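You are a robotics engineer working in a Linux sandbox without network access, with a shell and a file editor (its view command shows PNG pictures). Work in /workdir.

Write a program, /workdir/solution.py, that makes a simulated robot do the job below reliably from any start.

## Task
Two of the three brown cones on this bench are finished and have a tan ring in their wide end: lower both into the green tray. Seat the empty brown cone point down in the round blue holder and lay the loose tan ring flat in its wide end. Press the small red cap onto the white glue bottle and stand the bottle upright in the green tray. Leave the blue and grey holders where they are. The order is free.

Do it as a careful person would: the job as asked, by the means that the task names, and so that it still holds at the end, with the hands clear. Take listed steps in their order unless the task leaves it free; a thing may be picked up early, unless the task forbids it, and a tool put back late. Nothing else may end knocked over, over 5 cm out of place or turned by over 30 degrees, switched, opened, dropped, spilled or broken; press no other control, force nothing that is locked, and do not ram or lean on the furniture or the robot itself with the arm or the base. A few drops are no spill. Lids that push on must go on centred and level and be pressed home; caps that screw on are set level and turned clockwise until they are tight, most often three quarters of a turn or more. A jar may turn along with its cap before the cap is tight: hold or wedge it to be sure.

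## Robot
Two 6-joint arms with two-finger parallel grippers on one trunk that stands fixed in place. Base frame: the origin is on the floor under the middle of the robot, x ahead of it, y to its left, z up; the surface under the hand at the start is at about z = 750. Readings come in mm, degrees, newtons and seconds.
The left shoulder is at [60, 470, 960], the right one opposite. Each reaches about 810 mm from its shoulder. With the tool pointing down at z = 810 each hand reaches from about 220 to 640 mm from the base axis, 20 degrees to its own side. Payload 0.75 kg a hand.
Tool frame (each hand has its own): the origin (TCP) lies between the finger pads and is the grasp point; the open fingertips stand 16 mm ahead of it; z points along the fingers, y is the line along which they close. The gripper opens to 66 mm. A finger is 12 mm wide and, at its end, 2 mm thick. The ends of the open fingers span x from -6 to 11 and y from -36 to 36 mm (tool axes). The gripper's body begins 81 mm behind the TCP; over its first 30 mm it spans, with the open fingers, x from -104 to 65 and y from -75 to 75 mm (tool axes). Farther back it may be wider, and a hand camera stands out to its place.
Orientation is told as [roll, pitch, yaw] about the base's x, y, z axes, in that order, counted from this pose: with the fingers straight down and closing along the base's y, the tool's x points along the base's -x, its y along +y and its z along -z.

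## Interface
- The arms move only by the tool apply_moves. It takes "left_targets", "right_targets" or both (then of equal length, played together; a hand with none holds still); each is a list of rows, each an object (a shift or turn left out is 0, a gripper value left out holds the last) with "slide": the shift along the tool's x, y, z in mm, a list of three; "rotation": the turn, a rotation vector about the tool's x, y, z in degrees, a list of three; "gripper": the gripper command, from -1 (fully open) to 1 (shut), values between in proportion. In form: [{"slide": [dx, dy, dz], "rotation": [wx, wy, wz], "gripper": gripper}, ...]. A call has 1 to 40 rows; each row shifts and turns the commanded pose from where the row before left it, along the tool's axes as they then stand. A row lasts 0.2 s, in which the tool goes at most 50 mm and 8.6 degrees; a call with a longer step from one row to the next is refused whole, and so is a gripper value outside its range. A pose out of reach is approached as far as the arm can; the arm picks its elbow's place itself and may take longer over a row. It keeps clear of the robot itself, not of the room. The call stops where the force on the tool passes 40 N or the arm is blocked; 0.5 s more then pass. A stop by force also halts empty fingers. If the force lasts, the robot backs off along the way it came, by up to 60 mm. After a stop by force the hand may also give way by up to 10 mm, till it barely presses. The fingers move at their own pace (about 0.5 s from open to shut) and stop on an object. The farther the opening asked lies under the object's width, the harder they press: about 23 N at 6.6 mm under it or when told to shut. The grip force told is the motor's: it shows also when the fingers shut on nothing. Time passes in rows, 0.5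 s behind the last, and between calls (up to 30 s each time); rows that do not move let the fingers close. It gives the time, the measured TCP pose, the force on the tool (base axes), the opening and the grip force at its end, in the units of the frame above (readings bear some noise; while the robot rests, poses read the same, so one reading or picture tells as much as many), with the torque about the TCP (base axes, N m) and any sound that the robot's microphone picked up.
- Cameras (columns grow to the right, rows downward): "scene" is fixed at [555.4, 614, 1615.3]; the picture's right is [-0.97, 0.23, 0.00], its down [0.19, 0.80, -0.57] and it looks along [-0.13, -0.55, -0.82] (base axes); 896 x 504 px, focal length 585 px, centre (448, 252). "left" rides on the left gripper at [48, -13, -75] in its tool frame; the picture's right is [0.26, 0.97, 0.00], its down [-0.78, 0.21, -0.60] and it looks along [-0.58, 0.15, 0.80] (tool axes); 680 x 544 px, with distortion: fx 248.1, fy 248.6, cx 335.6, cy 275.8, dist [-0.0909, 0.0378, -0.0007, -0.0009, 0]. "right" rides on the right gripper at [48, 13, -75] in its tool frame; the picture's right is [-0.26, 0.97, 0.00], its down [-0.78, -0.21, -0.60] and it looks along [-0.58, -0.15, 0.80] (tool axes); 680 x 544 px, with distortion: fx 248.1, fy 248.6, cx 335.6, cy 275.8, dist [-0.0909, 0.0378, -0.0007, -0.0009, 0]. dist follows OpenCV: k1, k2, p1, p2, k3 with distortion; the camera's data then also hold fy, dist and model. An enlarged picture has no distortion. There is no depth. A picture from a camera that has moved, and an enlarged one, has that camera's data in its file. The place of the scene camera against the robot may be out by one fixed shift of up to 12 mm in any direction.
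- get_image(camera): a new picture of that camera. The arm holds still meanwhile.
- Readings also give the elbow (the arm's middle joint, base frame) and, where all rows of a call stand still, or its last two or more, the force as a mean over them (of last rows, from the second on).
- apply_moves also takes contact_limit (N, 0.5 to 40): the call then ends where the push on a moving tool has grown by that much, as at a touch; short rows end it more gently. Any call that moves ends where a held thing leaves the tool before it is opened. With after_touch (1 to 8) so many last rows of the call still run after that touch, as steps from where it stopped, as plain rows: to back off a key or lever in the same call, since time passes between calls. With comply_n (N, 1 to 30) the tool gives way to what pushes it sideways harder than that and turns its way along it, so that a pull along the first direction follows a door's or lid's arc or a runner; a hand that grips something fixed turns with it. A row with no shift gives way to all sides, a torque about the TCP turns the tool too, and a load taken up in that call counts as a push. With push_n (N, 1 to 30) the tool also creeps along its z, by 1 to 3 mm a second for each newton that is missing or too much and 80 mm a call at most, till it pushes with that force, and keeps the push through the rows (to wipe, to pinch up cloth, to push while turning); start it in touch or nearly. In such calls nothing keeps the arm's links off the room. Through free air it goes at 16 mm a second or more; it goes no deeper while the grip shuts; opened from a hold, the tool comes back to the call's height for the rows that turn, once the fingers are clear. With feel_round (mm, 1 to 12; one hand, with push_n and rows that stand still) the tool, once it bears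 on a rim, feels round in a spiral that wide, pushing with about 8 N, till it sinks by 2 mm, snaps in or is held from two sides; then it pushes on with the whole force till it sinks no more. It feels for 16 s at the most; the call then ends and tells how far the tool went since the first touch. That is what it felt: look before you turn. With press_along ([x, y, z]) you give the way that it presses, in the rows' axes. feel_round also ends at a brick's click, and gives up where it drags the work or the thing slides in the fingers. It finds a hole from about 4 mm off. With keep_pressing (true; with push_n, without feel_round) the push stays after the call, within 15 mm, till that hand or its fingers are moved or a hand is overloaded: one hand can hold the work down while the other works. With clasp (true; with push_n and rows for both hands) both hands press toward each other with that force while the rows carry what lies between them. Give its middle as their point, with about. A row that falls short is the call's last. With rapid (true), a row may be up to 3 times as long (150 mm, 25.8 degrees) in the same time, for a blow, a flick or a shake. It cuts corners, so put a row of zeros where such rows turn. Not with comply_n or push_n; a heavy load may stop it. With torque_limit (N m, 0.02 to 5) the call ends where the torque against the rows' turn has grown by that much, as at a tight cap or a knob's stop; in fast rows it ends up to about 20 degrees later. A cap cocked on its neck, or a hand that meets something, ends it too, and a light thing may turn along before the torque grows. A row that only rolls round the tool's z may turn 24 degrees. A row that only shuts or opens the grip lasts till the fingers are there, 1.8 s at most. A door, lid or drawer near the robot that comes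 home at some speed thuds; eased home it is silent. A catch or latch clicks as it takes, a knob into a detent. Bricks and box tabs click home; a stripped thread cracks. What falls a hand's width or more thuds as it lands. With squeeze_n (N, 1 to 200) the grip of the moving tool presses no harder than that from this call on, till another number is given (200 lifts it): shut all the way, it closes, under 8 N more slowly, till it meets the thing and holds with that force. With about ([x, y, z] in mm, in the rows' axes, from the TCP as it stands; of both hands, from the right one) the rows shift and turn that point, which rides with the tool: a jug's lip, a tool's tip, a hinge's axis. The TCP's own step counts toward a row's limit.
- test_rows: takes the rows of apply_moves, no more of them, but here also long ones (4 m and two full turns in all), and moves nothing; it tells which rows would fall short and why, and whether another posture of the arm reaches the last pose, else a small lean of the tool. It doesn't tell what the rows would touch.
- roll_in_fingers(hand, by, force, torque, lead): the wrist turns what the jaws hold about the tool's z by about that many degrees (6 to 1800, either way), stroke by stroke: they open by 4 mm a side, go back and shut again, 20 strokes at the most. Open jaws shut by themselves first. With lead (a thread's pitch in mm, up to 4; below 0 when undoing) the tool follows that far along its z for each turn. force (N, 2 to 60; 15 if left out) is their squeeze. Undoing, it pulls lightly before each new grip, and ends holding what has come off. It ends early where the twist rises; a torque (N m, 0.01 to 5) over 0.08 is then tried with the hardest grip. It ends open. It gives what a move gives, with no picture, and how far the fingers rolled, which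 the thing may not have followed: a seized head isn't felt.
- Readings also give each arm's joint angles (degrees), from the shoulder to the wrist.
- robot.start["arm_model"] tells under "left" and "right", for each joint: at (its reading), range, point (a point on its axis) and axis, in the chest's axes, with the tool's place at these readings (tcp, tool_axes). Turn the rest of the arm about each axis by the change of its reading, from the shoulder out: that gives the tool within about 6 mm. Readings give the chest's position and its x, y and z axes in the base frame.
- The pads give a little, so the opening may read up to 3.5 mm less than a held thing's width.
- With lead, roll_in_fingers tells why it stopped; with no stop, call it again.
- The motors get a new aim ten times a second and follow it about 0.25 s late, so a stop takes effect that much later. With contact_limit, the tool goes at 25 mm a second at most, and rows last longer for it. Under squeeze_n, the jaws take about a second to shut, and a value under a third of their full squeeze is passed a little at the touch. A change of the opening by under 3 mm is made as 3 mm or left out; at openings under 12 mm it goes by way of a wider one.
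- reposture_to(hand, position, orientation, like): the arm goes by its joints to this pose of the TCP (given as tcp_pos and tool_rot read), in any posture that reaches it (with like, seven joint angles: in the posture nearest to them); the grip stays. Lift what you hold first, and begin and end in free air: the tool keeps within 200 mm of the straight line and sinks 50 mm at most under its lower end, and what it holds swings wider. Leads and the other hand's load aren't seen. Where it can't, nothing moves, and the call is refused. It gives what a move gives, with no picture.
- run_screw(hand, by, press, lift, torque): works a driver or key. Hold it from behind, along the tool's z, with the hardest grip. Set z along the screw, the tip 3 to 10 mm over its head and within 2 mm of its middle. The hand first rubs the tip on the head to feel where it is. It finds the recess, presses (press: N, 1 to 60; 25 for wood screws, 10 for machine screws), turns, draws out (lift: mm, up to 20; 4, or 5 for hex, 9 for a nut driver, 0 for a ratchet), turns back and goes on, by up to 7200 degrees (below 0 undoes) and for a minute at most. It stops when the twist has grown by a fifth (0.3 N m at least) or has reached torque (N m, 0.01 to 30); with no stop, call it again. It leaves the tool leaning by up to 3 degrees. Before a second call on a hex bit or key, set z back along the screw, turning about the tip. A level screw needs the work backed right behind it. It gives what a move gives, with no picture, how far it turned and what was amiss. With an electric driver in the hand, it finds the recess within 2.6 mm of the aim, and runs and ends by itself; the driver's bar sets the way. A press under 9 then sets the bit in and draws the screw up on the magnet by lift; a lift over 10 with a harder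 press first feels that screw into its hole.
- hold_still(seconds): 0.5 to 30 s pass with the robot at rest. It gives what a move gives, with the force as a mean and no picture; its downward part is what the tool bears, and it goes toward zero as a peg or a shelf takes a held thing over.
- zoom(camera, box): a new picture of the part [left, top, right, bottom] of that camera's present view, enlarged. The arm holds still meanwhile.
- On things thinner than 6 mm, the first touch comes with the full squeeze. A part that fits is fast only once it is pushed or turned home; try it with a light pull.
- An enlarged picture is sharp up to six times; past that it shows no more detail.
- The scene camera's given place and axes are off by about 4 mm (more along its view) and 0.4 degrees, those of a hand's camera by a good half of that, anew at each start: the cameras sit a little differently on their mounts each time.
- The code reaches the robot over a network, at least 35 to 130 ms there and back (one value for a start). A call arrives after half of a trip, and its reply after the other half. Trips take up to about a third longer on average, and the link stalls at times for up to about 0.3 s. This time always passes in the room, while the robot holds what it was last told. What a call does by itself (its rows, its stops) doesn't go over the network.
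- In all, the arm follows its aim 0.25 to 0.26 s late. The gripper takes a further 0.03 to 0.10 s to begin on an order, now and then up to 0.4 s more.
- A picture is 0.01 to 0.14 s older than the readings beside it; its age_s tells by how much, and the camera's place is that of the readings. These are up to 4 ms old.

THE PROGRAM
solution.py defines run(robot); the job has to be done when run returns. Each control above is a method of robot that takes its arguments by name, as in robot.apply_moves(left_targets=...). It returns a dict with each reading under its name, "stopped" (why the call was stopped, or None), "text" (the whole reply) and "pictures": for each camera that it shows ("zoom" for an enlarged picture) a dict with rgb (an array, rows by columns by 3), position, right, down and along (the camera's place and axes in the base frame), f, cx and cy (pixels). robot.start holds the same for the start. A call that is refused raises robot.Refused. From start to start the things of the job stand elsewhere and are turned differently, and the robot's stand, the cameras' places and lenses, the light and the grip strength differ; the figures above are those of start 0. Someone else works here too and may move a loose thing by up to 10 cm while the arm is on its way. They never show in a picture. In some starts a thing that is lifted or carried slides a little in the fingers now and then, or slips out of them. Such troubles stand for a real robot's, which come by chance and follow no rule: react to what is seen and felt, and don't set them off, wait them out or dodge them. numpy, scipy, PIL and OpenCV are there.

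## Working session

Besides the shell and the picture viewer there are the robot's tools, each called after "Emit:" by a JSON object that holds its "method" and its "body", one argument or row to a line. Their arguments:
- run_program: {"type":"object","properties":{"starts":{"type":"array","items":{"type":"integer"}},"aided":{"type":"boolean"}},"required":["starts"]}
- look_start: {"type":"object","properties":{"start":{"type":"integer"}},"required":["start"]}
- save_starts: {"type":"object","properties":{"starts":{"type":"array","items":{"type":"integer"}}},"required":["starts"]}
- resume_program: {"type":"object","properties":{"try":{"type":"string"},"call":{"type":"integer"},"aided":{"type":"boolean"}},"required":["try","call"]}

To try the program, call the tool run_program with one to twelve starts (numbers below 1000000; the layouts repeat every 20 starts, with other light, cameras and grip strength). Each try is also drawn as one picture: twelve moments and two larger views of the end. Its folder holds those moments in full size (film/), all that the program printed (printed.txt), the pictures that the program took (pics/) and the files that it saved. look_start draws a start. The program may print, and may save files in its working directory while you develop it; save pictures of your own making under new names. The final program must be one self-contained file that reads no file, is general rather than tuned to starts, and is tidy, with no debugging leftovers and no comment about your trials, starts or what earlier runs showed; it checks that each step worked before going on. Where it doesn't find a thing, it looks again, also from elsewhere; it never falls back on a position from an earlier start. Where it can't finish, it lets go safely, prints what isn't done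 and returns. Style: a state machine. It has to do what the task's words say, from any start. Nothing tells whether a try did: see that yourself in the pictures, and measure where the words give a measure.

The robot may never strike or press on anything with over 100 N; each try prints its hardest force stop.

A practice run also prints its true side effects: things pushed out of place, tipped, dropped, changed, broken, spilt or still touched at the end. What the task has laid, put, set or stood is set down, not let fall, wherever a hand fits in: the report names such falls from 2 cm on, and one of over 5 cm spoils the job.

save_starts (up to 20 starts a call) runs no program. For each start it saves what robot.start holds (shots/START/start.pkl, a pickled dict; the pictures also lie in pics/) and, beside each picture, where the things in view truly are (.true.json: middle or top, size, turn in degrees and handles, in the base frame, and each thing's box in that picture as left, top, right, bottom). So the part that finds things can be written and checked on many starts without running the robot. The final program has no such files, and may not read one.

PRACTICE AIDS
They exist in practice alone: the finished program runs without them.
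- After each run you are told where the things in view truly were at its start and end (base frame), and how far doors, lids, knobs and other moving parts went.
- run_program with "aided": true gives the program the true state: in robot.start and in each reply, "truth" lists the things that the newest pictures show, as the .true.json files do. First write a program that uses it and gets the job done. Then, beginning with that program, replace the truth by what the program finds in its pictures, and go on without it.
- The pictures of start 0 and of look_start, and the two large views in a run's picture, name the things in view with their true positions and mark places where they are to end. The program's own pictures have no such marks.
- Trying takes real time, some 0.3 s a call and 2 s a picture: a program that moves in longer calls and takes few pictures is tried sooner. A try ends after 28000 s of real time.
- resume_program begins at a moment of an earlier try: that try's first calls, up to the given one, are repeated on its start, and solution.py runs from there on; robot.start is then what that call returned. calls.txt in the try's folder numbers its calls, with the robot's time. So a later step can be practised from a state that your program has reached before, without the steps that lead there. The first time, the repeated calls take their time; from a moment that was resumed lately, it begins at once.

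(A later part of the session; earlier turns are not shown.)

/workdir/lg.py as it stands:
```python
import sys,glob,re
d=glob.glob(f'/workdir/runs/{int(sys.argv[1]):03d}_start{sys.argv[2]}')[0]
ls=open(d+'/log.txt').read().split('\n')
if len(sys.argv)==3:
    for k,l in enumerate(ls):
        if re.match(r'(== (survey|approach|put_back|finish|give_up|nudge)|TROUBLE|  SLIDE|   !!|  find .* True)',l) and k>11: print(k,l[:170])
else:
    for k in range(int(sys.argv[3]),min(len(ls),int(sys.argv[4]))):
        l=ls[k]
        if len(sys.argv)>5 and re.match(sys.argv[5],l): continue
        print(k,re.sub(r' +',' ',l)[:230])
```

Emit:
{"method": "run_program", "body": {
  "starts": [1027,1243,1049,1271,1186,1134,1285,1412,1116,1168,1310,1217]
}}

```text
start 1027: the program ran to its end; ended at 220 s after 129 calls; force stops 0; side effects: none; picture: runs/042_start1027/film.png
truly, at the start (base frame, mm): finished cone middle [405.0, 23.0, 804.0], turned -90.0 degrees; green packing tray middle [620.0, -127.0, 775.0], turned -90.0 degrees; finished cone middle [450.0, -317.0, 804.0], turned -90.0 degrees; brown cone middle [598.0, 111.0, 799.0], turned 97.0 degrees; blue cone holder top [405.0, 23.0, 755.0], turned -90.0 degrees; tan ring middle [481.0, 235.0, 758.0], turned -14.0 degrees; glue bottle middle [424.0, -154.0, 804.0], turned -108.0 degrees; green packing tray top [620.0, -127.0, 754.0], turned -90.0 degrees; cone holder middle [405.0, 23.0, 776.0], turned -90.0 degrees; glue bottle cap middle [400.0, -80.0, 767.0], turned -90.0 degrees; cone holder middle [450.0, -317.0, 776.0], turned -90.0 degrees
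truly, at the end (base frame, mm): finished cone middle [597.0, -90.0, 772.0], turned 45.0 degrees; green packing tray middle [620.0, -127.0, 775.0], turned -90.0 degrees; finished cone middle [600.0, -171.0, 772.0], turned -180.0 degrees; brown cone middle [598.0, 111.0, 799.0], turned 97.0 degrees; blue cone holder top [405.0, 21.0, 755.0], turned -90.0 degrees; tan ring middle [481.0, 235.0, 758.0], turned -14.0 degrees; glue bottle middle [424.0, -156.0, 804.0], turned -108.0 degrees; green packing tray top [620.0, -127.0, 754.0], turned -90.0 degrees; glue bottle cap middle [424.0, -156.0, 845.0], turned -31.0 degrees; cone holder middle [450.0, -317.0, 776.0], turned -90.0 degrees; cone holder middle [405.0, 21.0, 776.0], turned -90.0 degrees
carry: stopped: slipped (injected)
Not done: the bottle does not stand in the tray; the empty cone is not seated in the blue holder; the ring does not lie flat in its cone

start 1243: the program ran to its end; ended at 789 s after 354 calls; force stops 0; side effects: glue/cap tipped; picture: runs/042_start1243/film.png
truly, at the start (base frame, mm): finished cone middle [405.0, 16.0, 804.0], turned -90.0 degrees; green packing tray middle [620.0, -134.0, 775.0], turned -90.0 degrees; finished cone middle [450.0, -324.0, 804.0], turned -90.0 degrees; brown cone middle [497.0, 139.0, 799.0], turned -68.0 degrees; blue cone holder top [405.0, 16.0, 755.0], turned -90.0 degrees; tan ring middle [384.0, 232.0, 758.0], turned 37.0 degrees; glue bottle middle [400.0, -219.0, 804.0], turned -179.0 degrees; green packing tray top [620.0, -134.0, 754.0], turned -90.0 degrees; cone holder middle [450.0, -324.0, 776.0], turned -90.0 degrees; cone holder middle [405.0, 16.0, 776.0], turned -90.0 degrees; glue bottle cap middle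 [400.0, -80.0, 767.0], turned -90.0 degrees
truly, at the end (base frame, mm): finished cone middle [598.0, -99.0, 772.0], turned 44.0 degrees; green packing tray middle [620.0, -134.0, 775.0], turned -90.0 degrees; finished cone middle [597.0, -181.0, 772.0], turned -179.0 degrees; brown cone middle [497.0, 139.0, 799.0], turned -68.0 degrees; blue cone holder top [406.0, 14.0, 755.0], turned -90.0 degrees; tan ring middle [384.0, 232.0, 758.0], turned 37.0 degrees; glue bottle middle [400.0, -219.0, 804.0], turned -179.0 degrees; green packing tray top [620.0, -134.0, 754.0], turned -90.0 degrees; cone holder middle [450.0, -325.0, 776.0], turned -90.0 degrees; cone holder middle [406.0, 14.0, 776.0], turned -90.0 degrees
truly, parts that move: drill chuck turns from 0 (shut) to 360 (open) degrees: 0 at the start, 0 to 0 on the way, 0 at the end; drill quill slides from 0 (shut) to 46 (open) mm: -0 at the start, -0 to -0 on the way, -0 at the end
carry: stopped: slipped (injected)
approach: the cap is gone
approach: the cap is gone
grip: the fingers have missed the cap
grip: the fingers have missed the cap
grip: the fingers have missed the cap
grip: the fingers have missed the cap
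Not done: the cap is not pressed onto the bottle; the bottle does not stand in the tray; the empty cone is not seated in the blue holder; the ring does not lie flat in its cone

start 1049: the program ran to its end; ended at 209 s after 120 calls; force stops 0; side effects: none; picture: runs/042_start1049/film.png
truly, at the start (base frame, mm): finished cone middle [405.0, 58.0, 804.0], turned -90.0 degrees; green packing tray middle [620.0, -92.0, 775.0], turned -90.0 degrees; finished cone middle [450.0, -282.0, 804.0], turned -90.0 degrees; brown cone middle [634.0, 95.0, 799.0], turned 172.0 degrees; blue cone holder top [405.0, 58.0, 755.0], turned -90.0 degrees; tan ring middle [515.0, 237.0, 758.0], turned 153.0 degrees; glue bottle middle [377.0, -29.0, 804.0], turned 74.0 degrees; green packing tray top [620.0, -92.0, 754.0], turned -90.0 degrees; glue bottle cap middle [400.0, -130.0, 767.0], turned -90.0 degrees; cone holder middle [450.0, -282.0, 776.0], turned -90.0 degrees; cone holder middle [405.0, 58.0, 776.0], turned -90.0 degrees; marker pen middle [700.0, -342.0, 759.0], turned -90.0 degrees
truly, at the end (base frame, mm): finished cone middle [560.0, -51.0, 772.0], turned -115.0 degrees; green packing tray middle [620.0, -92.0, 775.0], turned -90.0 degrees; finished cone middle [450.0, -282.0, 804.0], turned -90.0 degrees; brown cone middle [405.0, 58.0, 804.0], turned 150.0 degrees; blue cone holder top [405.0, 58.0, 755.0], turned -90.0 degrees; tan ring middle [405.0, 57.0, 845.0], turned 150.0 degrees; glue bottle middle [377.0, -29.0, 804.0], turned 74.0 degrees; green packing tray top [620.0, -92.0, 754.0], turned -90.0 degrees; glue bottle cap middle [400.0, -130.0, 767.0], turned -90.0 degrees; cone holder middle [450.0, -282.0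, 776.0], turned -90.0 degrees; cone holder middle [405.0, 58.0, 776.0], turned -90.0 degrees
carry: stopped: slipped (injected)
Not done: a finished cone is not in the tray; the cap is not pressed onto the bottle; the bottle does not stand in the tray

start 1271: the program ran to its end; ended at 222 s after 123 calls; force stops 0; side effects: none; picture: runs/042_start1271/film.png
truly, at the start (base frame, mm): finished cone middle [355.0, 147.0, 804.0], turned -90.0 degrees; green packing tray middle [570.0, -3.0, 775.0], turned -90.0 degrees; finished cone middle [400.0, -193.0, 804.0], turned -90.0 degrees; brown cone middle [543.0, 250.0, 799.0], turned -45.0 degrees; blue cone holder top [355.0, 147.0, 755.0], turned -90.0 degrees; tan ring middle [460.0, 373.0, 758.0], turned -15.0 degrees; glue bottle middle [329.0, -59.0, 804.0], turned -147.0 degrees; green packing tray top [570.0, -3.0, 754.0], turned -90.0 degrees; cone holder middle [400.0, -193.0, 776.0], turned -90.0 degrees; glue bottle cap middle [350.0, 70.0, 767.0], turned -90.0 degrees; cone holder middle [355.0, 147.0, 776.0], turned -90.0 degrees; marker pen middle [650.0, -253.0, 759.0], turned -90.0 degrees
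truly, at the end (base frame, mm): finished cone middle [549.0, 14.0, 772.0], turned 29.0 degrees; green packing tray middle [570.0, -3.0, 775.0], turned -90.0 degrees; finished cone middle [400.0, -193.0, 804.0], turned -90.0 degrees; brown cone middle [354.0, 146.0, 804.0], turned -90.0 degrees; blue cone holder top [354.0, 146.0, 755.0], turned -90.0 degrees; tan ring middle [354.0, 146.0, 845.0], turned -30.0 degrees; glue bottle middle [329.0, -59.0, 804.0], turned -147.0 degrees; green packing tray top [570.0, -3.0, 754.0], turned -90.0 degrees; cone holder middle [354.0, 146.0, 776.0], turned -90.0 degrees; cone holder middle [400.0, -193.0, 776.0], turned -90.0 degrees; glue bottle cap middle [350.0, 70.0, 767.0], turned -90.0 degrees
truly, parts that move: drill chuck turns from 0 (shut) to 360 (open) degrees: 0 at the start, 0 to 0 on the way, 0 at the end
carry: stopped: slipped (injected)
Not done: a finished cone is not in the tray; the cap is not pressed onto the bottle; the bottle does not stand in the tray

start 1186: the program ran to its end; ended at 192 s after 105 calls; force stops 0; side effects: none; picture: runs/042_start1186/film.png
truly, at the start (base frame, mm): finished cone middle [405.0, 82.0, 804.0], turned -90.0 degrees; green packing tray middle [620.0, -53.0, 775.0], turned 93.0 degrees; finished cone middle [450.0, -258.0, 804.0], turned -90.0 degrees; brown cone middle [623.0, 177.0, 799.0], turned -112.0 degrees; blue cone holder top [405.0, 82.0, 755.0], turned -90.0 degrees; tan ring middle [422.0, 302.0, 758.0], turned 133.0 degrees; glue bottle middle [384.0, -118.0, 804.0], turned -94.0 degrees; green packing tray top [620.0, -53.0, 754.0], turned 93.0 degrees; glue bottle cap middle [400.0, -180.0, 767.0], turned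 -90.0 degrees; cone holder middle [405.0, 82.0, 776.0], turned -90.0 degrees; cone holder middle [450.0, -258.0, 776.0], turned -90.0 degrees; marker pen middle [700.0, -318.0, 759.0], turned -90.0 degrees
truly, at the end (base frame, mm): finished cone middle [579.0, -19.0, 772.0], turned 61.0 degrees; green packing tray middle [620.0, -53.0, 775.0], turned 93.0 degrees; finished cone middle [450.0, -258.0, 804.0], turned -90.0 degrees; brown cone middle [404.0, 82.0, 804.0], turned -150.0 degrees; blue cone holder top [404.0, 82.0, 755.0], turned -90.0 degrees; tan ring middle [405.0, 82.0, 845.0], turned 151.0 degrees; glue bottle middle [384.0, -118.0, 804.0], turned -94.0 degrees; green packing tray top [620.0, -53.0, 754.0], turned 93.0 degrees; glue bottle cap middle [400.0, -180.0, 767.0], turned -90.0 degrees; cone holder middle [404.0, 82.0, 776.0], turned -90.0 degrees; cone holder middle [450.0, -258.0, 776.0], turned -90.0 degrees
Not done: a finished cone is not in the tray; the cap is not pressed onto the bottle; the bottle does not stand in the tray

start 1134: the program ran to its end; ended at 245 s after 145 calls; force stops 0; side effects: none; picture: runs/042_start1134/film.png
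truly, at the start (base frame, mm): finished cone middle [355.0, 167.0, 804.0], turned -90.0 degrees; green packing tray middle [570.0, 17.0, 775.0], turned -90.0 degrees; finished cone middle [400.0, -173.0, 804.0], turned -90.0 degrees; brown cone middle [541.0, 254.0, 799.0], turned -177.0 degrees; blue cone holder top [355.0, 167.0, 755.0], turned -90.0 degrees; tan ring middle [327.0, 286.0, 758.0], turned -162.0 degrees; glue bottle middle [332.0, 17.0, 804.0], turned 33.0 degrees; green packing tray top [570.0, 17.0, 754.0], turned -90.0 degrees; cone holder middle [355.0, 167.0, 776.0], turned -90.0 degrees; cone holder middle [400.0, -173.0, 776.0], turned -90.0 degrees; glue bottle cap middle [350.0, 70.0, 767.0], turned -90.0 degrees
truly, at the end (base frame, mm): finished cone middle [549.0, 39.0, 772.0], turned 27.0 degrees; green packing tray middle [570.0, 17.0, 775.0], turned -90.0 degrees; finished cone middle [505.0, -24.0, 772.0], turned 179.0 degrees; brown cone middle [541.0, 254.0, 799.0], turned -177.0 degrees; blue cone holder top [355.0, 167.0, 755.0], turned -90.0 degrees; tan ring middle [327.0, 286.0, 758.0], turned -162.0 degrees; glue bottle middle [471.0, 96.0, 808.0], turned 53.0 degrees; green packing tray top [570.0, 17.0, 754.0], turned -90.0 degrees; cone holder middle [355.0, 167.0, 776.0], turned -90.0 degrees; cone holder middle [399.0, -173.0, 776.0], turned -90.0 degrees; glue bottle cap middle [471.0, 96.0, 849.0], turned -54.0 degrees
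carry: stopped: slipped (injected)
Not done: the empty cone is not seated in the blue holder; the ring does not lie flat in its cone

start 1285: the program ran to its end; ended at 265 s after 142 calls; force stops 0; side effects: glue tipped; glue was dropped, not set down; glue bottle was let fall 7 cm into its place; picture: runs/042_start1285/film.png
truly, at the start (base frame, mm): finished cone middle [405.0, 17.0, 804.0], turned -90.0 degrees; green packing tray middle [629.0, -96.0, 775.0], turned 91.0 degrees; finished cone middle [450.0, -323.0, 804.0], turned -90.0 degrees; brown cone middle [634.0, 114.0, 799.0], turned -46.0 degrees; blue cone holder top [405.0, 17.0, 755.0], turned -90.0 degrees; tan ring middle [444.0, 261.0, 758.0], turned 122.0 degrees; glue bottle middle [422.0, -131.0, 804.0], turned 122.0 degrees; green packing tray top [629.0, -96.0, 754.0], turned 91.0 degrees; cone holder middle [405.0, 17.0, 776.0], turned -90.0 degrees; glue bottle cap middle [400.0, -180.0, 767.0], turned -90.0 degrees; cone holder middle [450.0, -323.0, 776.0], turned -90.0 degrees
truly, at the end (base frame, mm): finished cone middle [601.0, -63.0, 772.0], turned 43.0 degrees; green packing tray middle [629.0, -96.0, 775.0], turned 91.0 degrees; finished cone middle [610.0, -141.0, 772.0], turned 166.0 degrees; brown cone middle [634.0, 114.0, 799.0], turned -46.0 degrees; blue cone holder top [405.0, 16.0, 755.0], turned -90.0 degrees; tan ring middle [444.0, 261.0, 758.0], turned 122.0 degrees; glue bottle middle [663.0, -87.0, 764.0], turned 95.0 degrees; green packing tray top [629.0, -96.0, 754.0], turned 91.0 degrees; cone holder middle [450.0, -323.0, 776.0], turned -90.0 degrees; cone holder middle [405.0, 16.0, 776.0], turned -90.0 degrees
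carry: stopped: slipped (injected)
Not done: the bottle does not stand in the tray; the empty cone is not seated in the blue holder; the ring does not lie flat in its cone

start 1412: the program ran to its end; ended at 236 s after 132 calls; force stops 0; side effects: glue tipped; glue was dropped, not set down; glue bottle was let fall 7 cm into its place; picture: runs/042_start1412/film.png
truly, at the start (base frame, mm): finished cone middle [355.0, 168.0, 804.0], turned -90.0 degrees; green packing tray middle [570.0, 18.0, 775.0], turned -90.0 degrees; finished cone middle [400.0, -172.0, 804.0], turned -90.0 degrees; brown cone middle [635.0, 237.0, 799.0], turned 94.0 degrees; blue cone holder top [355.0, 168.0, 755.0], turned -90.0 degrees; tan ring middle [349.0, 270.0, 758.0], turned 103.0 degrees; glue bottle middle [341.0, -2.0, 804.0], turned -112.0 degrees; green packing tray top [570.0, 18.0, 754.0], turned -90.0 degrees; cone holder middle [355.0, 168.0, 776.0], turned -90.0 degrees; glue bottle cap middle [350.0, 70.0, 767.0], turned -90.0 degrees; cone holder middle [400.0, -172.0, 776.0], turned -90.0 degrees; marker pen middle [650.0, -232.0, 759.0], turned -90.0 degrees
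truly, at the end (base frame, mm): finished cone middle [518.0, 45.0, 772.0], turned -9.0 degrees; green packing tray middle [570.0, 18.0, 775.0], turned -90.0 degrees; finished cone middle [576.0, -23.0, 772.0], turned 133.0 degrees; brown cone middle [635.0, 237.0, 799.0], turned 94.0 degrees; blue cone holder top [354.0, 168.0, 755.0], turned -90.0 degrees; tan ring middle [349.0, 270.0, 758.0], turned 103.0 degrees; glue bottle middle [631.0, 28.0, 764.0], turned -133.0 degrees; green packing tray top [570.0, 18.0, 754.0], turned -90.0 degrees; cone holder middle [354.0, 168.0, 776.0], turned -90.0 degrees; cone holder middle [399.0, -172.0, 776.0], turned -90.0 degrees
lower: the first cone has slid in the fingers
carry: stopped: slipped (injected)
Not done: the bottle does not stand in the tray; the empty cone is not seated in the blue holder; the ring does not lie flat in its cone

start 1116: the program ran to its end; ended at 197 s after 107 calls; force stops 0; side effects: none; picture: runs/042_start1116/film.png
truly, at the start (base frame, mm): finished cone middle [405.0, 48.0, 804.0], turned -90.0 degrees; green packing tray middle [620.0, -102.0, 775.0], turned -90.0 degrees; finished cone middle [450.0, -292.0, 804.0], turned -90.0 degrees; brown cone middle [589.0, 148.0, 799.0], turned 6.0 degrees; blue cone holder top [405.0, 48.0, 755.0], turned -90.0 degrees; tan ring middle [461.0, 285.0, 758.0], turned -58.0 degrees; glue bottle middle [406.0, -200.0, 804.0], turned -148.0 degrees; green packing tray top [620.0, -102.0, 754.0], turned -90.0 degrees; glue bottle cap middle [400.0, -130.0, 767.0], turned -90.0 degrees; cone holder middle [450.0, -292.0, 776.0], turned -90.0 degrees; cone holder middle [405.0, 48.0, 776.0], turned -90.0 degrees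; marker pen middle [700.0, -352.0, 759.0], turned -90.0 degrees
truly, at the end (base frame, mm): finished cone middle [580.0, -61.0, 772.0], turned 60.0 degrees; green packing tray middle [620.0, -102.0, 775.0], turned -90.0 degrees; finished cone middle [450.0, -292.0, 804.0], turned -90.0 degrees; brown cone middle [405.0, 46.0, 804.0], turned 30.0 degrees; blue cone holder top [405.0, 46.0, 755.0], turned -90.0 degrees; tan ring middle [461.0, 285.0, 758.0], turned -58.0 degrees; glue bottle middle [406.0, -200.0, 804.0], turned -148.0 degrees; green packing tray top [620.0, -102.0, 754.0], turned -90.0 degrees; glue bottle cap middle [400.0, -130.0, 767.0], turned -90.0 degrees; cone holder middle [450.0, -292.0, 776.0], turned -90.0 degrees; cone holder middle [405.0, 46.0, 776.0], turned -90.0 degrees
carry: stopped: slipped (injected)
Not done: a finished cone is not in the tray; the cap is not pressed onto the bottle; the bottle does not stand in the tray; the ring does not lie flat in its cone

start 1168: the program ran to its end; ended at 190 s after 104 calls; force stops 0; side effects: none; picture: runs/042_start1168/film.png
truly, at the start (base frame, mm): finished cone middle [405.0, 85.0, 804.0], turned -90.0 degrees; green packing tray middle [620.0, -65.0, 775.0], turned -90.0 degrees; finished cone middle [450.0, -255.0, 804.0], turned -90.0 degrees; brown cone middle [620.0, 152.0, 799.0], turned 131.0 degrees; blue cone holder top [405.0, 85.0, 755.0], turned -90.0 degrees; tan ring middle [496.0, 321.0, 758.0], turned 116.0 degrees; glue bottle middle [392.0, -78.0, 804.0], turned -3.0 degrees; green packing tray top [620.0, -65.0, 754.0], turned -90.0 degrees; glue bottle cap middle [400.0, 20.0, 767.0], turned -90.0 degrees; cone holder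 middle [405.0, 85.0, 776.0], turned -90.0 degrees; cone holder middle [450.0, -255.0, 776.0], turned -90.0 degrees
truly, at the end (base frame, mm): finished cone middle [578.0, -22.0, 772.0], turned 64.0 degrees; green packing tray middle [620.0, -65.0, 775.0], turned -90.0 degrees; finished cone middle [450.0, -255.0, 804.0], turned -90.0 degrees; brown cone middle [402.0, 88.0, 804.0], turned 90.0 degrees; blue cone holder top [402.0, 88.0, 755.0], turned -90.0 degrees; tan ring middle [496.0, 321.0, 758.0], turned 116.0 degrees; glue bottle middle [392.0, -78.0, 804.0], turned -3.0 degrees; green packing tray top [620.0, -65.0, 754.0], turned -90.0 degrees; cone holder middle [402.0, 88.0, 776.0], turned -90.0 degrees; cone holder middle [450.0, -255.0, 776.0], turned -90.0 degrees; glue bottle cap middle [400.0, 20.0, 767.0], turned -90.0 degrees
truly, parts that move: drill chuck turns from 0 (shut) to 360 (open) degrees: 0 at the start, 0 to 0 on the way, 0 at the end
Not done: a finished cone is not in the tray; the cap is not pressed onto the bottle; the bottle does not stand in the tray; the ring does not lie flat in its cone

start 1310: the program ran to its end; ended at 445 s after 184 calls; force stops 0; side effects: cone is still touched; picture: runs/042_start1310/film.png
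truly, at the start (base frame, mm): finished cone middle [355.0, 164.0, 804.0], turned -90.0 degrees; green packing tray middle [570.0, 14.0, 775.0], turned -90.0 degrees; finished cone middle [400.0, -176.0, 804.0], turned -90.0 degrees; brown cone middle [598.0, 223.0, 799.0], turned 106.0 degrees; blue cone holder top [355.0, 164.0, 755.0], turned -90.0 degrees; tan ring middle [425.0, 358.0, 758.0], turned 122.0 degrees; glue bottle middle [346.0, -66.0, 804.0], turned -73.0 degrees; green packing tray top [570.0, 14.0, 754.0], turned -90.0 degrees; glue bottle cap middle [350.0, 70.0, 767.0], turned -90.0 degrees; cone holder middle [400.0, -176.0, 776.0], turned -90.0 degrees; cone holder middle [355.0, 164.0, 776.0], turned -90.0 degrees; marker pen middle [650.0, -236.0, 759.0], turned -90.0 degrees
truly, at the end (base frame, mm): finished cone middle [551.0, 34.0, 772.0], turned 28.0 degrees; green packing tray middle [570.0, 14.0, 775.0], turned -90.0 degrees; finished cone middle [400.0, -176.0, 804.0], turned -90.0 degrees; brown cone middle [182.0, 236.0, 1012.0], turned 58.0 degrees; blue cone holder top [355.0, 170.0, 755.0], turned -88.0 degrees; tan ring middle [425.0, 358.0, 758.0], turned 122.0 degrees; glue bottle middle [346.0, -66.0, 804.0], turned -73.0 degrees; green packing tray top [570.0, 14.0, 754.0], turned -90.0 degrees; cone holder middle [355.0, 170.0, 776.0], turned -88.0 degrees; cone holder middle [400.0, -176.0, 776.0], turned -90.0 degrees; glue bottle cap middle [350.0, 70.0, 767.0], turned -90.0 degrees
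truly, parts that move: drill chuck turns from 0 (shut) to 360 (open) degrees: 0 at the start, 0 to 0 on the way, 0 at the end; drill switch turns from -12 (shut) to 12 (open) degrees: -12 at the start, -12 to -12 on the way, -12 at the end; drill quill slides from 0 (shut) to 46 (open) mm: -0 at the start, -0 to -0 on the way, -0 at the end; drill feed lever turns from 0 (shut) to 75 (open) degrees: -0 at the start, -0 to -0 on the way, -0 at the end
lower: stopped: slipped (injected)
Not done: a finished cone is not in the tray; the cap is not pressed onto the bottle; the bottle does not stand in the tray; the empty cone is not seated in the blue holder; the ring does not lie flat in its cone

start 1217: the program ran to its end; ended at 236 s after 137 calls; force stops 0; side effects: none; picture: runs/042_start1217/film.png
truly, at the start (base frame, mm): finished cone middle [355.0, 166.0, 804.0], turned -90.0 degrees; green packing tray middle [570.0, 16.0, 775.0], turned -90.0 degrees; finished cone middle [400.0, -174.0, 804.0], turned -90.0 degrees; brown cone middle [630.0, 207.0, 799.0], turned -105.0 degrees; blue cone holder top [355.0, 166.0, 755.0], turned -90.0 degrees; tan ring middle [518.0, 274.0, 758.0], turned 171.0 degrees; glue bottle middle [362.0, -62.0, 804.0], turned 133.0 degrees; green packing tray top [570.0, 16.0, 754.0], turned -90.0 degrees; cone holder middle [400.0, -174.0, 776.0], turned -90.0 degrees; cone holder middle [355.0, 166.0, 776.0], turned -90.0 degrees; glue bottle cap middle [350.0, 70.0, 767.0], turned -90.0 degrees; marker pen middle [650.0, -234.0, 759.0], turned -90.0 degrees
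truly, at the end (base frame, mm): finished cone middle [550.0, 32.0, 772.0], turned 29.0 degrees; green packing tray middle [570.0, 16.0, 775.0], turned -90.0 degrees; finished cone middle [506.0, -27.0, 772.0], turned 178.0 degrees; brown cone middle [630.0, 207.0, 799.0], turned -105.0 degrees; blue cone holder top [354.0, 167.0, 755.0], turned -90.0 degrees; tan ring middle [518.0, 274.0, 758.0], turned 171.0 degrees; glue bottle middle [362.0, -62.0, 804.0], turned 134.0 degrees; green packing tray top [570.0, 16.0, 754.0], turned -90.0 degrees; glue bottle cap middle [362.0, -62.0, 845.0], turned 165.0 degrees; cone holder middle [354.0, 167.0, 776.0], turned -90.0 degrees; cone holder middle [400.0, -174.0, 776.0], turned -90.0 degrees
lower: stopped: slipped (injected)
Not done: the bottle does not stand in the tray; the empty cone is not seated in the blue holder; the ring does not lie flat in its cone
```

```bash
cd /workdir; for s in 1310; do n=$(grep -n FAULT runs/042_start$s/log.txt | cut -d: -f1); python lg.py 042 $s $((n-6)) $((n+45)) ' +(errors|find .* False)' | cut -c1-200; echo; done; for s in 1285 1412; do n=$(grep -n FAULT runs/042_start$s/log.txt | cut -d: -f1); python lg.py 042 $s $((n)) $((n+32)) ' +(errors|find .* False|look)' | cut -c1-200; echo; done
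```

```text
78 == carry empty cone call 51 t 99.6 real 134
79  look 17 left 0.1s tray 0.1 1.00 | blue 0.0 0.00 | empt 0.9 0.83 
81  look 18 scene 0.1s tray 0.2 0.98 | blue 0.0 0.00 | grey 0.2 0.81 | bott 0.6 0.55 | empt 0.6 0.87 | firs 0.6 0.99 
82  way empty cone left 1.0 [-23. 23. 127. 83. -61. -29.]
83 FAULT ('empty cone', 'hover')
84  grip 66.0 -> 65.9 1.0
85  grip 0 -> 64.5 32.9
86 == recover empty cone call 56 t 108.7 real 149
87  grip 0 -> 64.5 33.3
88 == carry empty cone call 57 t 109.7 real 150
89  SLIDE [22.5 -0.2 2.8] [0.2 5.4 0. ]
90  look 19 left 0.4s tray 0.1 1.00 | blue 0.1 1.00 | cap 0.2 1.00 | empt 0.9 0.95 | firs 0.7 0.73 
92  way empty cone left 1.0 [-22. 22. 128. 81. -66. -29.]
93 == lower empty cone call 61 t 115.1 real 159
94  look 20 left 0.2s blue 0.0 0.00 | bott 0.3 0.62 | empt 0.9 0.94 | firs 0.7 0.71 
96  look 21 scene 0.1s tray 0.6 0.94 | blue 0.4 0.97 | grey 0.2 0.84 | bott 0.6 0.58 | empt 0.2 0.91 | firs 0.9 0.98 
97  move [356.9 171.1 907.9] calls 64..64 miss 1.7 [-1.4 -0.3 -0.7 0.2 0.1 -0.4] F [ 4. -1.3 -2.7]
98  move [356.9 171.1 890.9] calls 65..69 miss 1.6 [-0.9 0.2 -1.2 0.3 0.3 -0.1] F [-2. 2.3 -2.6]
99  look 22 left 0.2s tray 0.1 1.00 | blue 0.0 1.00 | cap 0.1 0.00 | bott 0.1 0.57 | empt 0.9 0.94 | firs 0.6 0.79 
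101  move [356.9 170.6 891.1] calls 71..72 miss 0.7 [ 0. -0.6 -0.3 -0.1 -0.1 -0.1] F [ 2.3 -0.6 -1.1]
102  look 23 left 0.2s tray 0.1 1.00 | blue 0.0 0.00 | cap 0.2 0.99 | bott 0.2 0.76 | empt 0.9 0.95 | firs 0.6 0.77 
104  look 24 scene 0.1s tray 0.6 0.94 | blue 0.3 0.97 | grey 0.2 0.83 | cap 0.2 0.99 | bott 0.6 0.60 | empt 0.2 0.81 | firs 0.9 0.98 
105  move [356.8 171.2 843. ] calls 75..75 miss 0.8 [-0.3 0.3 0.7 0. -0. 0.1] F [-0.4 -0.8 -1.8]
106 == release empty cone call 75 t 132.3 real 190
107  grip 66.0 -> 65.9 0.1
108 == check empty cone call 76 t 133.3 real 192
109  move [355.5 244.5 860.8] calls 77..77 miss 1.6 [-0.8 0.5 -1.2 0.1 -0.1 -0.3] F [ 2.3 -0.1 -2.6]
111  look 25 left 1.1s blue 0.5 0.86 | empt 0.7 0.12 | firs 0.4 0.84 
113  find empty cone True 0.5s 0.72 [294.6 122.6 769.8] 
114  look 26 scene 0.8s tray 0.6 0.92 | blue 0.5 0.68 | grey 0.4 0.76 | cap 0.7 1.00 | bott 0.9 0.66 | empt 0.7 0.74 | firs 0.9 0.98 MOVED ['empty cone']
115 == survey empty cone call 79 t 136.3 real 201
116  look 27 scene 0.1s tray 1.0 0.98 | blue 1.0 1.00 | grey 0.6 0.92 | ring 1.0 0.85 | cap 1.0 0.97 | bott 1.0 0.61 | empt 0.8 0.37 | seco 0.7 1.00 | firs 0.9 0.95 
118  look 28 scene 0.1s tray 0.5 0.93 | blue 1.0 0.99 | grey 0.4 0.76 | cap 1.0 1.00 | bott 0.9 0.60 | empt 0.8 0.36 | firs 0.6 0.98 
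125  look 29 left 3.5s tray 0.7 0.29 | blue 0.7 0.96 | grey 0.8 0.10 | ring 0.5 0.88 | cap 1.0 0.00 | bott 1.0 0.14 | empt 0.9 0.04 | firs 0.5 0.04 | seco 0.7 0.78 

168  grip 42 -> 42.4 0.0
169  grip 0 -> 0.0 19.2
170 == recover bottle call 123 t 223.0 real 321
171  grip 0 -> 0.0 20.0
172  grip 42 -> 41.9 0.0
173  grip 42 -> 41.9 0.1
174 == survey bottle call 126 t 226.2 real 324
177  find bottle True 4.3s 0.82 [657.2 -89.7 765. ] 
178  find first cone True 0.6s 0.71 [596.6 -65. 773.9] 
188 == choose bottle call 135 t 249.7 real 361
189 == review bottle call 135 t 249.7 real 361
194 == survey bottle call 140 t 261.7 real 376
196 == choose bottle call 142 t 265.3 real 380
197 == finish bottle call 142 t 265.3 real 380
198 

172  grip 42 -> 42.4 0.1
173  grip 0 -> 0.0 25.9
174 == recover bottle call 116 t 208.0 real 307
175  grip 0 -> 0.0 25.5
176  grip 42 -> 41.6 0.1
177  grip 42 -> 41.6 0.0
178 == survey bottle call 119 t 211.0 real 309
181  find bottle True 4.1s 0.90 [629.1 30.9 764.9] 
189 == choose bottle call 126 t 226.7 real 331
190 == review bottle call 126 t 226.7 real 331
195 == survey bottle call 130 t 232.8 real 340
197 == choose bottle call 132 t 236.0 real 344
198 == finish bottle call 132 t 236.0 real 345
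199 
```

```bash
cd /workdir; s=1243; n=$(grep -n FAULT runs/042_start$s/log.txt | cut -d: -f1); python lg.py 042 $s $((n)) $((n+125)) ' +(find .* False)' | cut -c1-170
```

```text
123  !! 86 apply_moves None heard: thud thud
124  grip 36 -> 35.7 0.1
125  grip 0 -> 0.0 25.5
126 == recover cap call 87 t 170.8 real 248
127  grip 0 -> 0.0 25.3
128  grip 36 -> 36.0 0.2
129  grip 36 -> 36.0 0.1
130 == survey cap call 90 t 173.9 real 252
131  look 29 scene 0.2s tray 1.0 0.85 | blue 0.9 1.00 | grey 1.0 0.74 | ring 1.0 0.89 | cap 0.8 0.01 | bott 1.0 0.63 | empt 1.0 1.00 | seco 0.8 0.99 | firs 1.0 0.86 
133  look 30 scene 0.3s tray 0.5 0.78 | blue 0.9 0.99 | grey 0.6 0.89 | cap 0.9 0.01 | bott 1.0 0.71 | seco 0.7 0.99 | firs 1.0 0.65 | empt 0.4 1.00 
136  look 31 right 1.3s tray 0.7 0.97 | blue 0.6 0.98 | grey 1.0 0.76 | cap 1.0 0.00 | bott 1.0 0.65 | seco 0.8 0.77 | firs 0.5 0.96 
137  errors [ 1.9 -0.2 0.3 -6. -1.7 -3.5 2.4 7.1 -1.5] in tool [ 16.1 -1.6 239.8] axis [ 65. 72. -23.] doubt 8.3
140  look 32 scene 0.9s tray 0.6 0.77 | blue 0.7 0.99 | grey 1.0 0.74 | cap 0.8 0.01 | bott 1.0 0.74 | seco 0.7 0.99 | firs 1.0 0.66 
143  look 33 right 1.1s tray 0.6 0.98 | blue 0.8 1.00 | grey 1.0 0.81 | cap 1.0 0.01 | bott 1.0 0.65 | seco 0.7 0.79 | firs 1.0 0.98 
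144  errors [ 1.8 -0.2 0.3 -6. -1.7 -3.5 2.5 6.9 -1.4] in tool [ 10.4 70.2 237.8] axis [ 75. 61. -26.] doubt 8.3
147  look 34 scene 0.8s tray 0.4 0.97 | blue 0.9 0.99 | ring 1.0 0.79 | cap 0.9 0.01 | bott 1.0 0.77 | seco 0.5 1.00 | firs 1.0 0.65 | empt 1.0 0.99 
150  look 35 left 1.2s tray 0.8 0.93 | blue 1.0 0.98 | grey 0.4 0.96 | cap 1.0 0.01 | bott 0.0 0.00 | seco 0.8 0.91 | firs 0.9 0.98 | empt 1.0 1.00 
151  errors [ 0.3 0.1 -0.3 0.2 2. 1.7 10.6 2.2 -0.1] in tool [ -67.5 -114.2 276.3] axis [ 58. -79. -19.] doubt 8.3
154  look 36 scene 1.0s tray 0.5 0.81 | blue 0.6 1.00 | grey 1.0 0.74 | cap 0.9 0.01 | bott 1.0 0.70 | seco 0.7 0.99 | firs 0.7 0.59 
156  find cap True 0.6s 0.79 [ 332.3 -235.3 755.8] 
157  look 37 right 1.0s tray 0.3 0.92 | blue 0.2 1.00 | grey 1.0 0.81 | cap 0.6 0.81 | bott 1.0 0.72 | firs 0.1 1.00 MOVED ['cap']
158  errors [ 2. -0.2 0.3 -6.1 -1.9 -3.3 2.9 6.7 -1.5] in tool [ 67.3 176.8 217.3] axis [-21. 97. 13.] doubt 1.1
160  look 38 scene 0.3s tray 0.4 0.80 | blue 0.7 0.99 | grey 1.0 0.72 | cap 1.0 0.00 | bott 1.0 0.65 | seco 0.4 0.99 | firs 0.5 0.54 
163  look 39 right 1.0s tray 0.5 0.94 | grey 1.0 0.82 | cap 1.0 0.01 | bott 1.0 0.72 | seco 0.4 0.90 | firs 1.0 0.96 
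164  errors [ 2. -0.2 0.3 -6. -1.7 -3.4 3.2 6.2 -1.5] in tool [ 10.6 -0.3 236. ] axis [-63. 72. 30.] doubt 1.1
166  look 40 scene 0.2s tray 0.9 0.80 | blue 0.3 1.00 | grey 1.0 0.73 | cap 0.4 0.00 | bott 1.0 0.71 | seco 0.7 0.99 | firs 1.0 0.69 
168  look 41 right 0.1s tray 0.5 0.99 | cap 0.0 0.00 | bott 0.0 0.00 | seco 1.0 0.98 | firs 1.0 0.93 
169  errors [ 2.1 -0.2 0.3 -6.2 -1.5 -3.3 3.1 6.2 -1.5] in tool [284.8 99.7 127.9] axis [-42. 88. 21.] doubt 1.4
172  look 42 scene 1.0s tray 0.9 0.81 | blue 0.4 1.00 | grey 1.0 0.75 | cap 1.0 0.00 | bott 1.0 0.74 | seco 0.7 1.00 | firs 1.0 0.72 
174  look 43 right 0.1s tray 0.2 0.56 | cap 0.0 0.00 | bott 0.0 0.00 | seco 0.8 0.99 | firs 0.3 0.75 
175  errors [ 2.1 -0.2 0.2 -6.2 -1.7 -3.2 3.3 6. -1.5] in tool [278. 200.9 127.5] axis [-15. 98. 10.] doubt 1.4
177  look 44 scene 0.1s tray 0.5 0.87 | cap 0.0 0.00 | bott 0.0 0.00 | seco 0.7 0.99 | firs 0.8 0.59 | empt 0.5 0.98 
179  look 45 left 0.2s tray 0.9 0.72 | grey 0.4 0.74 | cap 0.0 0.00 | bott 0.0 0.00 | seco 0.8 0.78 | firs 0.9 0.86 | empt 0.3 1.00 
180  errors [ 0. 0.2 -0.3 0.1 2.2 1.5 11.7 2.3 -0.2] in tool [ 89.2 -375.1 223.2] axis [ 48. 81. -35.] doubt 1.8
182  look 46 scene 0.1s tray 0.3 0.98 | blue 0.9 0.99 | ring 1.0 0.74 | cap 0.0 0.00 | bott 0.0 0.00 | firs 0.1 0.90 | empt 1.0 0.99 
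184  look 47 left 0.1s tray 0.6 0.91 | blue 0.7 1.00 | ring 1.0 0.80 | cap 0.0 0.00 | bott 0.0 0.00 | seco 0.1 0.59 | firs 0.5 0.94 | empt 1.0 0.98 
185  errors [-0.1 0. -0.1 0.4 2.1 1.4 12. 2.4 -0.1] in tool [-166.9 -403.9 302.2] axis [ 54. 83. -16.] doubt 2.0
187  look 48 scene 0.1s tray 0.4 0.97 | blue 0.4 0.98 | ring 1.0 0.75 | cap 0.0 0.00 | bott 0.0 0.00 | firs 0.5 0.88 | empt 1.0 0.99 
189  look 49 left 0.1s tray 0.1 0.99 | cap 0.0 0.00 | bott 0.0 0.00 | seco 0.2 0.86 | firs 0.8 0.72 | empt 0.3 0.98 
190  errors [-0.2 0. -0.1 0.7 2.2 1. 11.5 2.3 -0.7] in tool [ 102. -522.8 202.7] axis [ 36. 93. -10.] doubt 2.2
192  look 50 scene 0.1s blue 0.3 1.00 | ring 1.0 0.71 | cap 0.0 0.00 | bott 0.0 0.00 | empt 1.0 0.98 
194  look 51 left 0.1s blue 0.3 1.00 | ring 1.0 0.87 | cap 0.0 0.00 | bott 0.0 0.00 | empt 0.3 1.00 
195  errors [-0.2 -0. -0.1 0.8 2.3 1.1 11.7 2.2 -0.8] in tool [ -25.2 -639.2 248.9] axis [15. 99. -1.] doubt 2.4
197  look 52 scene 0.1s ring 0.2 0.91 | cap 0.0 0.00 | bott 0.0 0.00 | empt 1.0 0.98 
199  look 53 left 0.0s cap 0.0 0.00 | bott 0.0 0.00 
200  errors [-0.2 -0. -0.1 0.8 2.3 1.1 11.7 2.3 -0.7] in tool [ 223.2 -667.1 154.3] axis [ 8. 100. 1.] doubt 6.6
202 == choose cap call 135 t 298.4 real 471
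203 == review cap call 135 t 298.4 real 471
204  look 54 right 0.1s tray 0.6 1.00 | cap 0.0 0.00 | bott 0.0 0.00 | seco 1.0 0.96 | firs 1.0 1.00 | empt 0.6 1.00 
205  errors [ 2.2 -0.1 0.2 -6.3 -1.5 -3. 3.1 5.8 -1.6] in tool [295.1 58.8 126. ] axis [-50. 83. 25.] doubt 1.1
206  find cap True 0.7s 0.77 [ 329.7 -260.5 755.8] 
207  look 55 left 1.0s tray 0.8 0.93 | blue 1.0 0.99 | grey 0.4 1.00 | cap 0.8 0.64 | bott 0.0 0.00 | seco 0.8 0.77 | firs 0.9 0.99 | empt 1.0 1.00 MOVED ['cap']
208  errors [-0.1 -0.1 -0.1 0.5 2.1 1.2 12. 2.2 -0.7] in tool [-141.9 -229.8 306.2] axis [-73. -58. 35.] doubt 2.1
209 == survey cap call 141 t 315.6 real 491
210  look 56 scene 0.2s tray 1.0 0.85 | blue 0.9 1.00 | grey 1.0 0.78 | ring 1.0 0.89 | cap 1.0 0.01 | bott 1.0 0.60 | seco 0.8 0.96 | firs 1.0 0.84 | empt 1.0 0.99 
212  look 57 scene 0.2s tray 0.4 0.83 | blue 0.6 1.00 | grey 1.0 0.73 | cap 1.0 0.01 | bott 1.0 0.72 | seco 0.3 0.99 | firs 0.3 0.53 
215  look 58 right 0.9s tray 0.5 0.94 | grey 1.0 0.85 | cap 1.0 0.01 | bott 1.0 0.72 | seco 0.7 0.79 | firs 1.0 0.94 
216  errors [ 2.3 -0.1 0.1 -6.1 -1.7 -3.1 3.2 5.4 -1.3] in tool [ 14.9 -1.5 238. ] axis [ 56. -81. -18.] doubt 2.1
219  look 59 scene 0.7s tray 0.6 0.75 | blue 0.7 1.00 | grey 1.0 0.74 | cap 1.0 0.01 | bott 1.0 0.72 | seco 0.7 0.99 | firs 1.0 0.67 
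222  look 60 right 0.8s tray 0.5 0.96 | blue 0.8 1.00 | grey 1.0 0.81 | cap 0.8 0.24 | bott 1.0 0.66 | seco 0.6 0.79 | firs 1.0 0.94 
223  errors [ 2.2 -0.1 0.2 -6.2 -1.7 -3.2 3.2 5.3 -1.4] in tool [111.7 5.8 196.6] axis [ 55. -82. -17.] doubt 2.0
226  look 61 scene 0.9s tray 0.5 0.81 | blue 0.6 1.00 | grey 1.0 0.77 | cap 1.0 0.01 | bott 1.0 0.68 | seco 0.7 0.99 | firs 0.7 0.62 
229  look 62 right 0.7s tray 0.3 0.94 | blue 0.2 1.00 | grey 1.0 0.78 | cap 0.8 0.22 | bott 1.0 0.72 
230  errors [ 2.2 -0.2 0.2 -6.2 -1.8 -3.1 3.5 5.6 -1.5] in tool [ 72.8 153.5 212.5] axis [ 17. -99. -2.] doubt 2.0
233  look 63 scene 0.5s tray 0.4 0.99 | blue 0.9 0.99 | ring 1.0 0.79 | cap 1.0 0.01 | bott 1.0 0.73 | seco 0.5 1.00 | firs 1.0 0.67 | empt 1.0 1.00 
235  find cap True 0.7s 0.81 [ 335.4 -259.2 766.8] 
236  look 64 left 0.8s tray 0.8 0.92 | blue 1.0 0.99 | grey 0.4 0.78 | cap 0.6 0.83 | bott 0.0 0.00 | seco 0.8 0.92 | firs 0.9 0.96 | empt 1.0 0.99 MOVED ['cap']
237  errors [-0. -0.2 -0.1 0.4 2.2 1.5 12. 2.6 -0.8] in tool [-139.2 -225.4 291.9] axis [-38. 0. -93.] doubt 2.0
239  look 65 scene 0.1s tray 0.9 0.80 | blue 0.3 1.00 | grey 1.0 0.72 | cap 0.0 0.00 | bott 1.0 0.74 | seco 0.7 0.99 | firs 1.0 0.70 
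241  look 66 right 0.1s tray 0.5 1.00 | cap 0.0 0.00 | bott 0.0 0.00 | seco 1.0 0.98 | firs 1.0 0.91 
242  errors [ 2.2 -0.2 0.2 -6.3 -1.5 -3. 3. 5.9 -1.5] in tool [286.5 73.8 117.8] axis [-38. -1. -93.] doubt 2.1
244  look 67 scene 0.2s tray 0.9 0.81 | blue 0.4 1.00 | grey 1.0 0.75 | cap 1.0 0.00 | bott 1.0 0.73 | seco 0.7 1.00 | firs 1.0 0.72 
246  look 68 right 0.1s tray 0.2 0.66 | cap 0.0 0.00 | bott 0.0 0.00 | seco 0.8 0.99 | firs 0.3 0.72 
247  errors [ 2.2 -0.2 0.2 -6.3 -1.6 -3. 3.1 5.7 -1.5] in tool [272.4 177.7 118.5] axis [-37. -0. -93.] doubt 2.1
```

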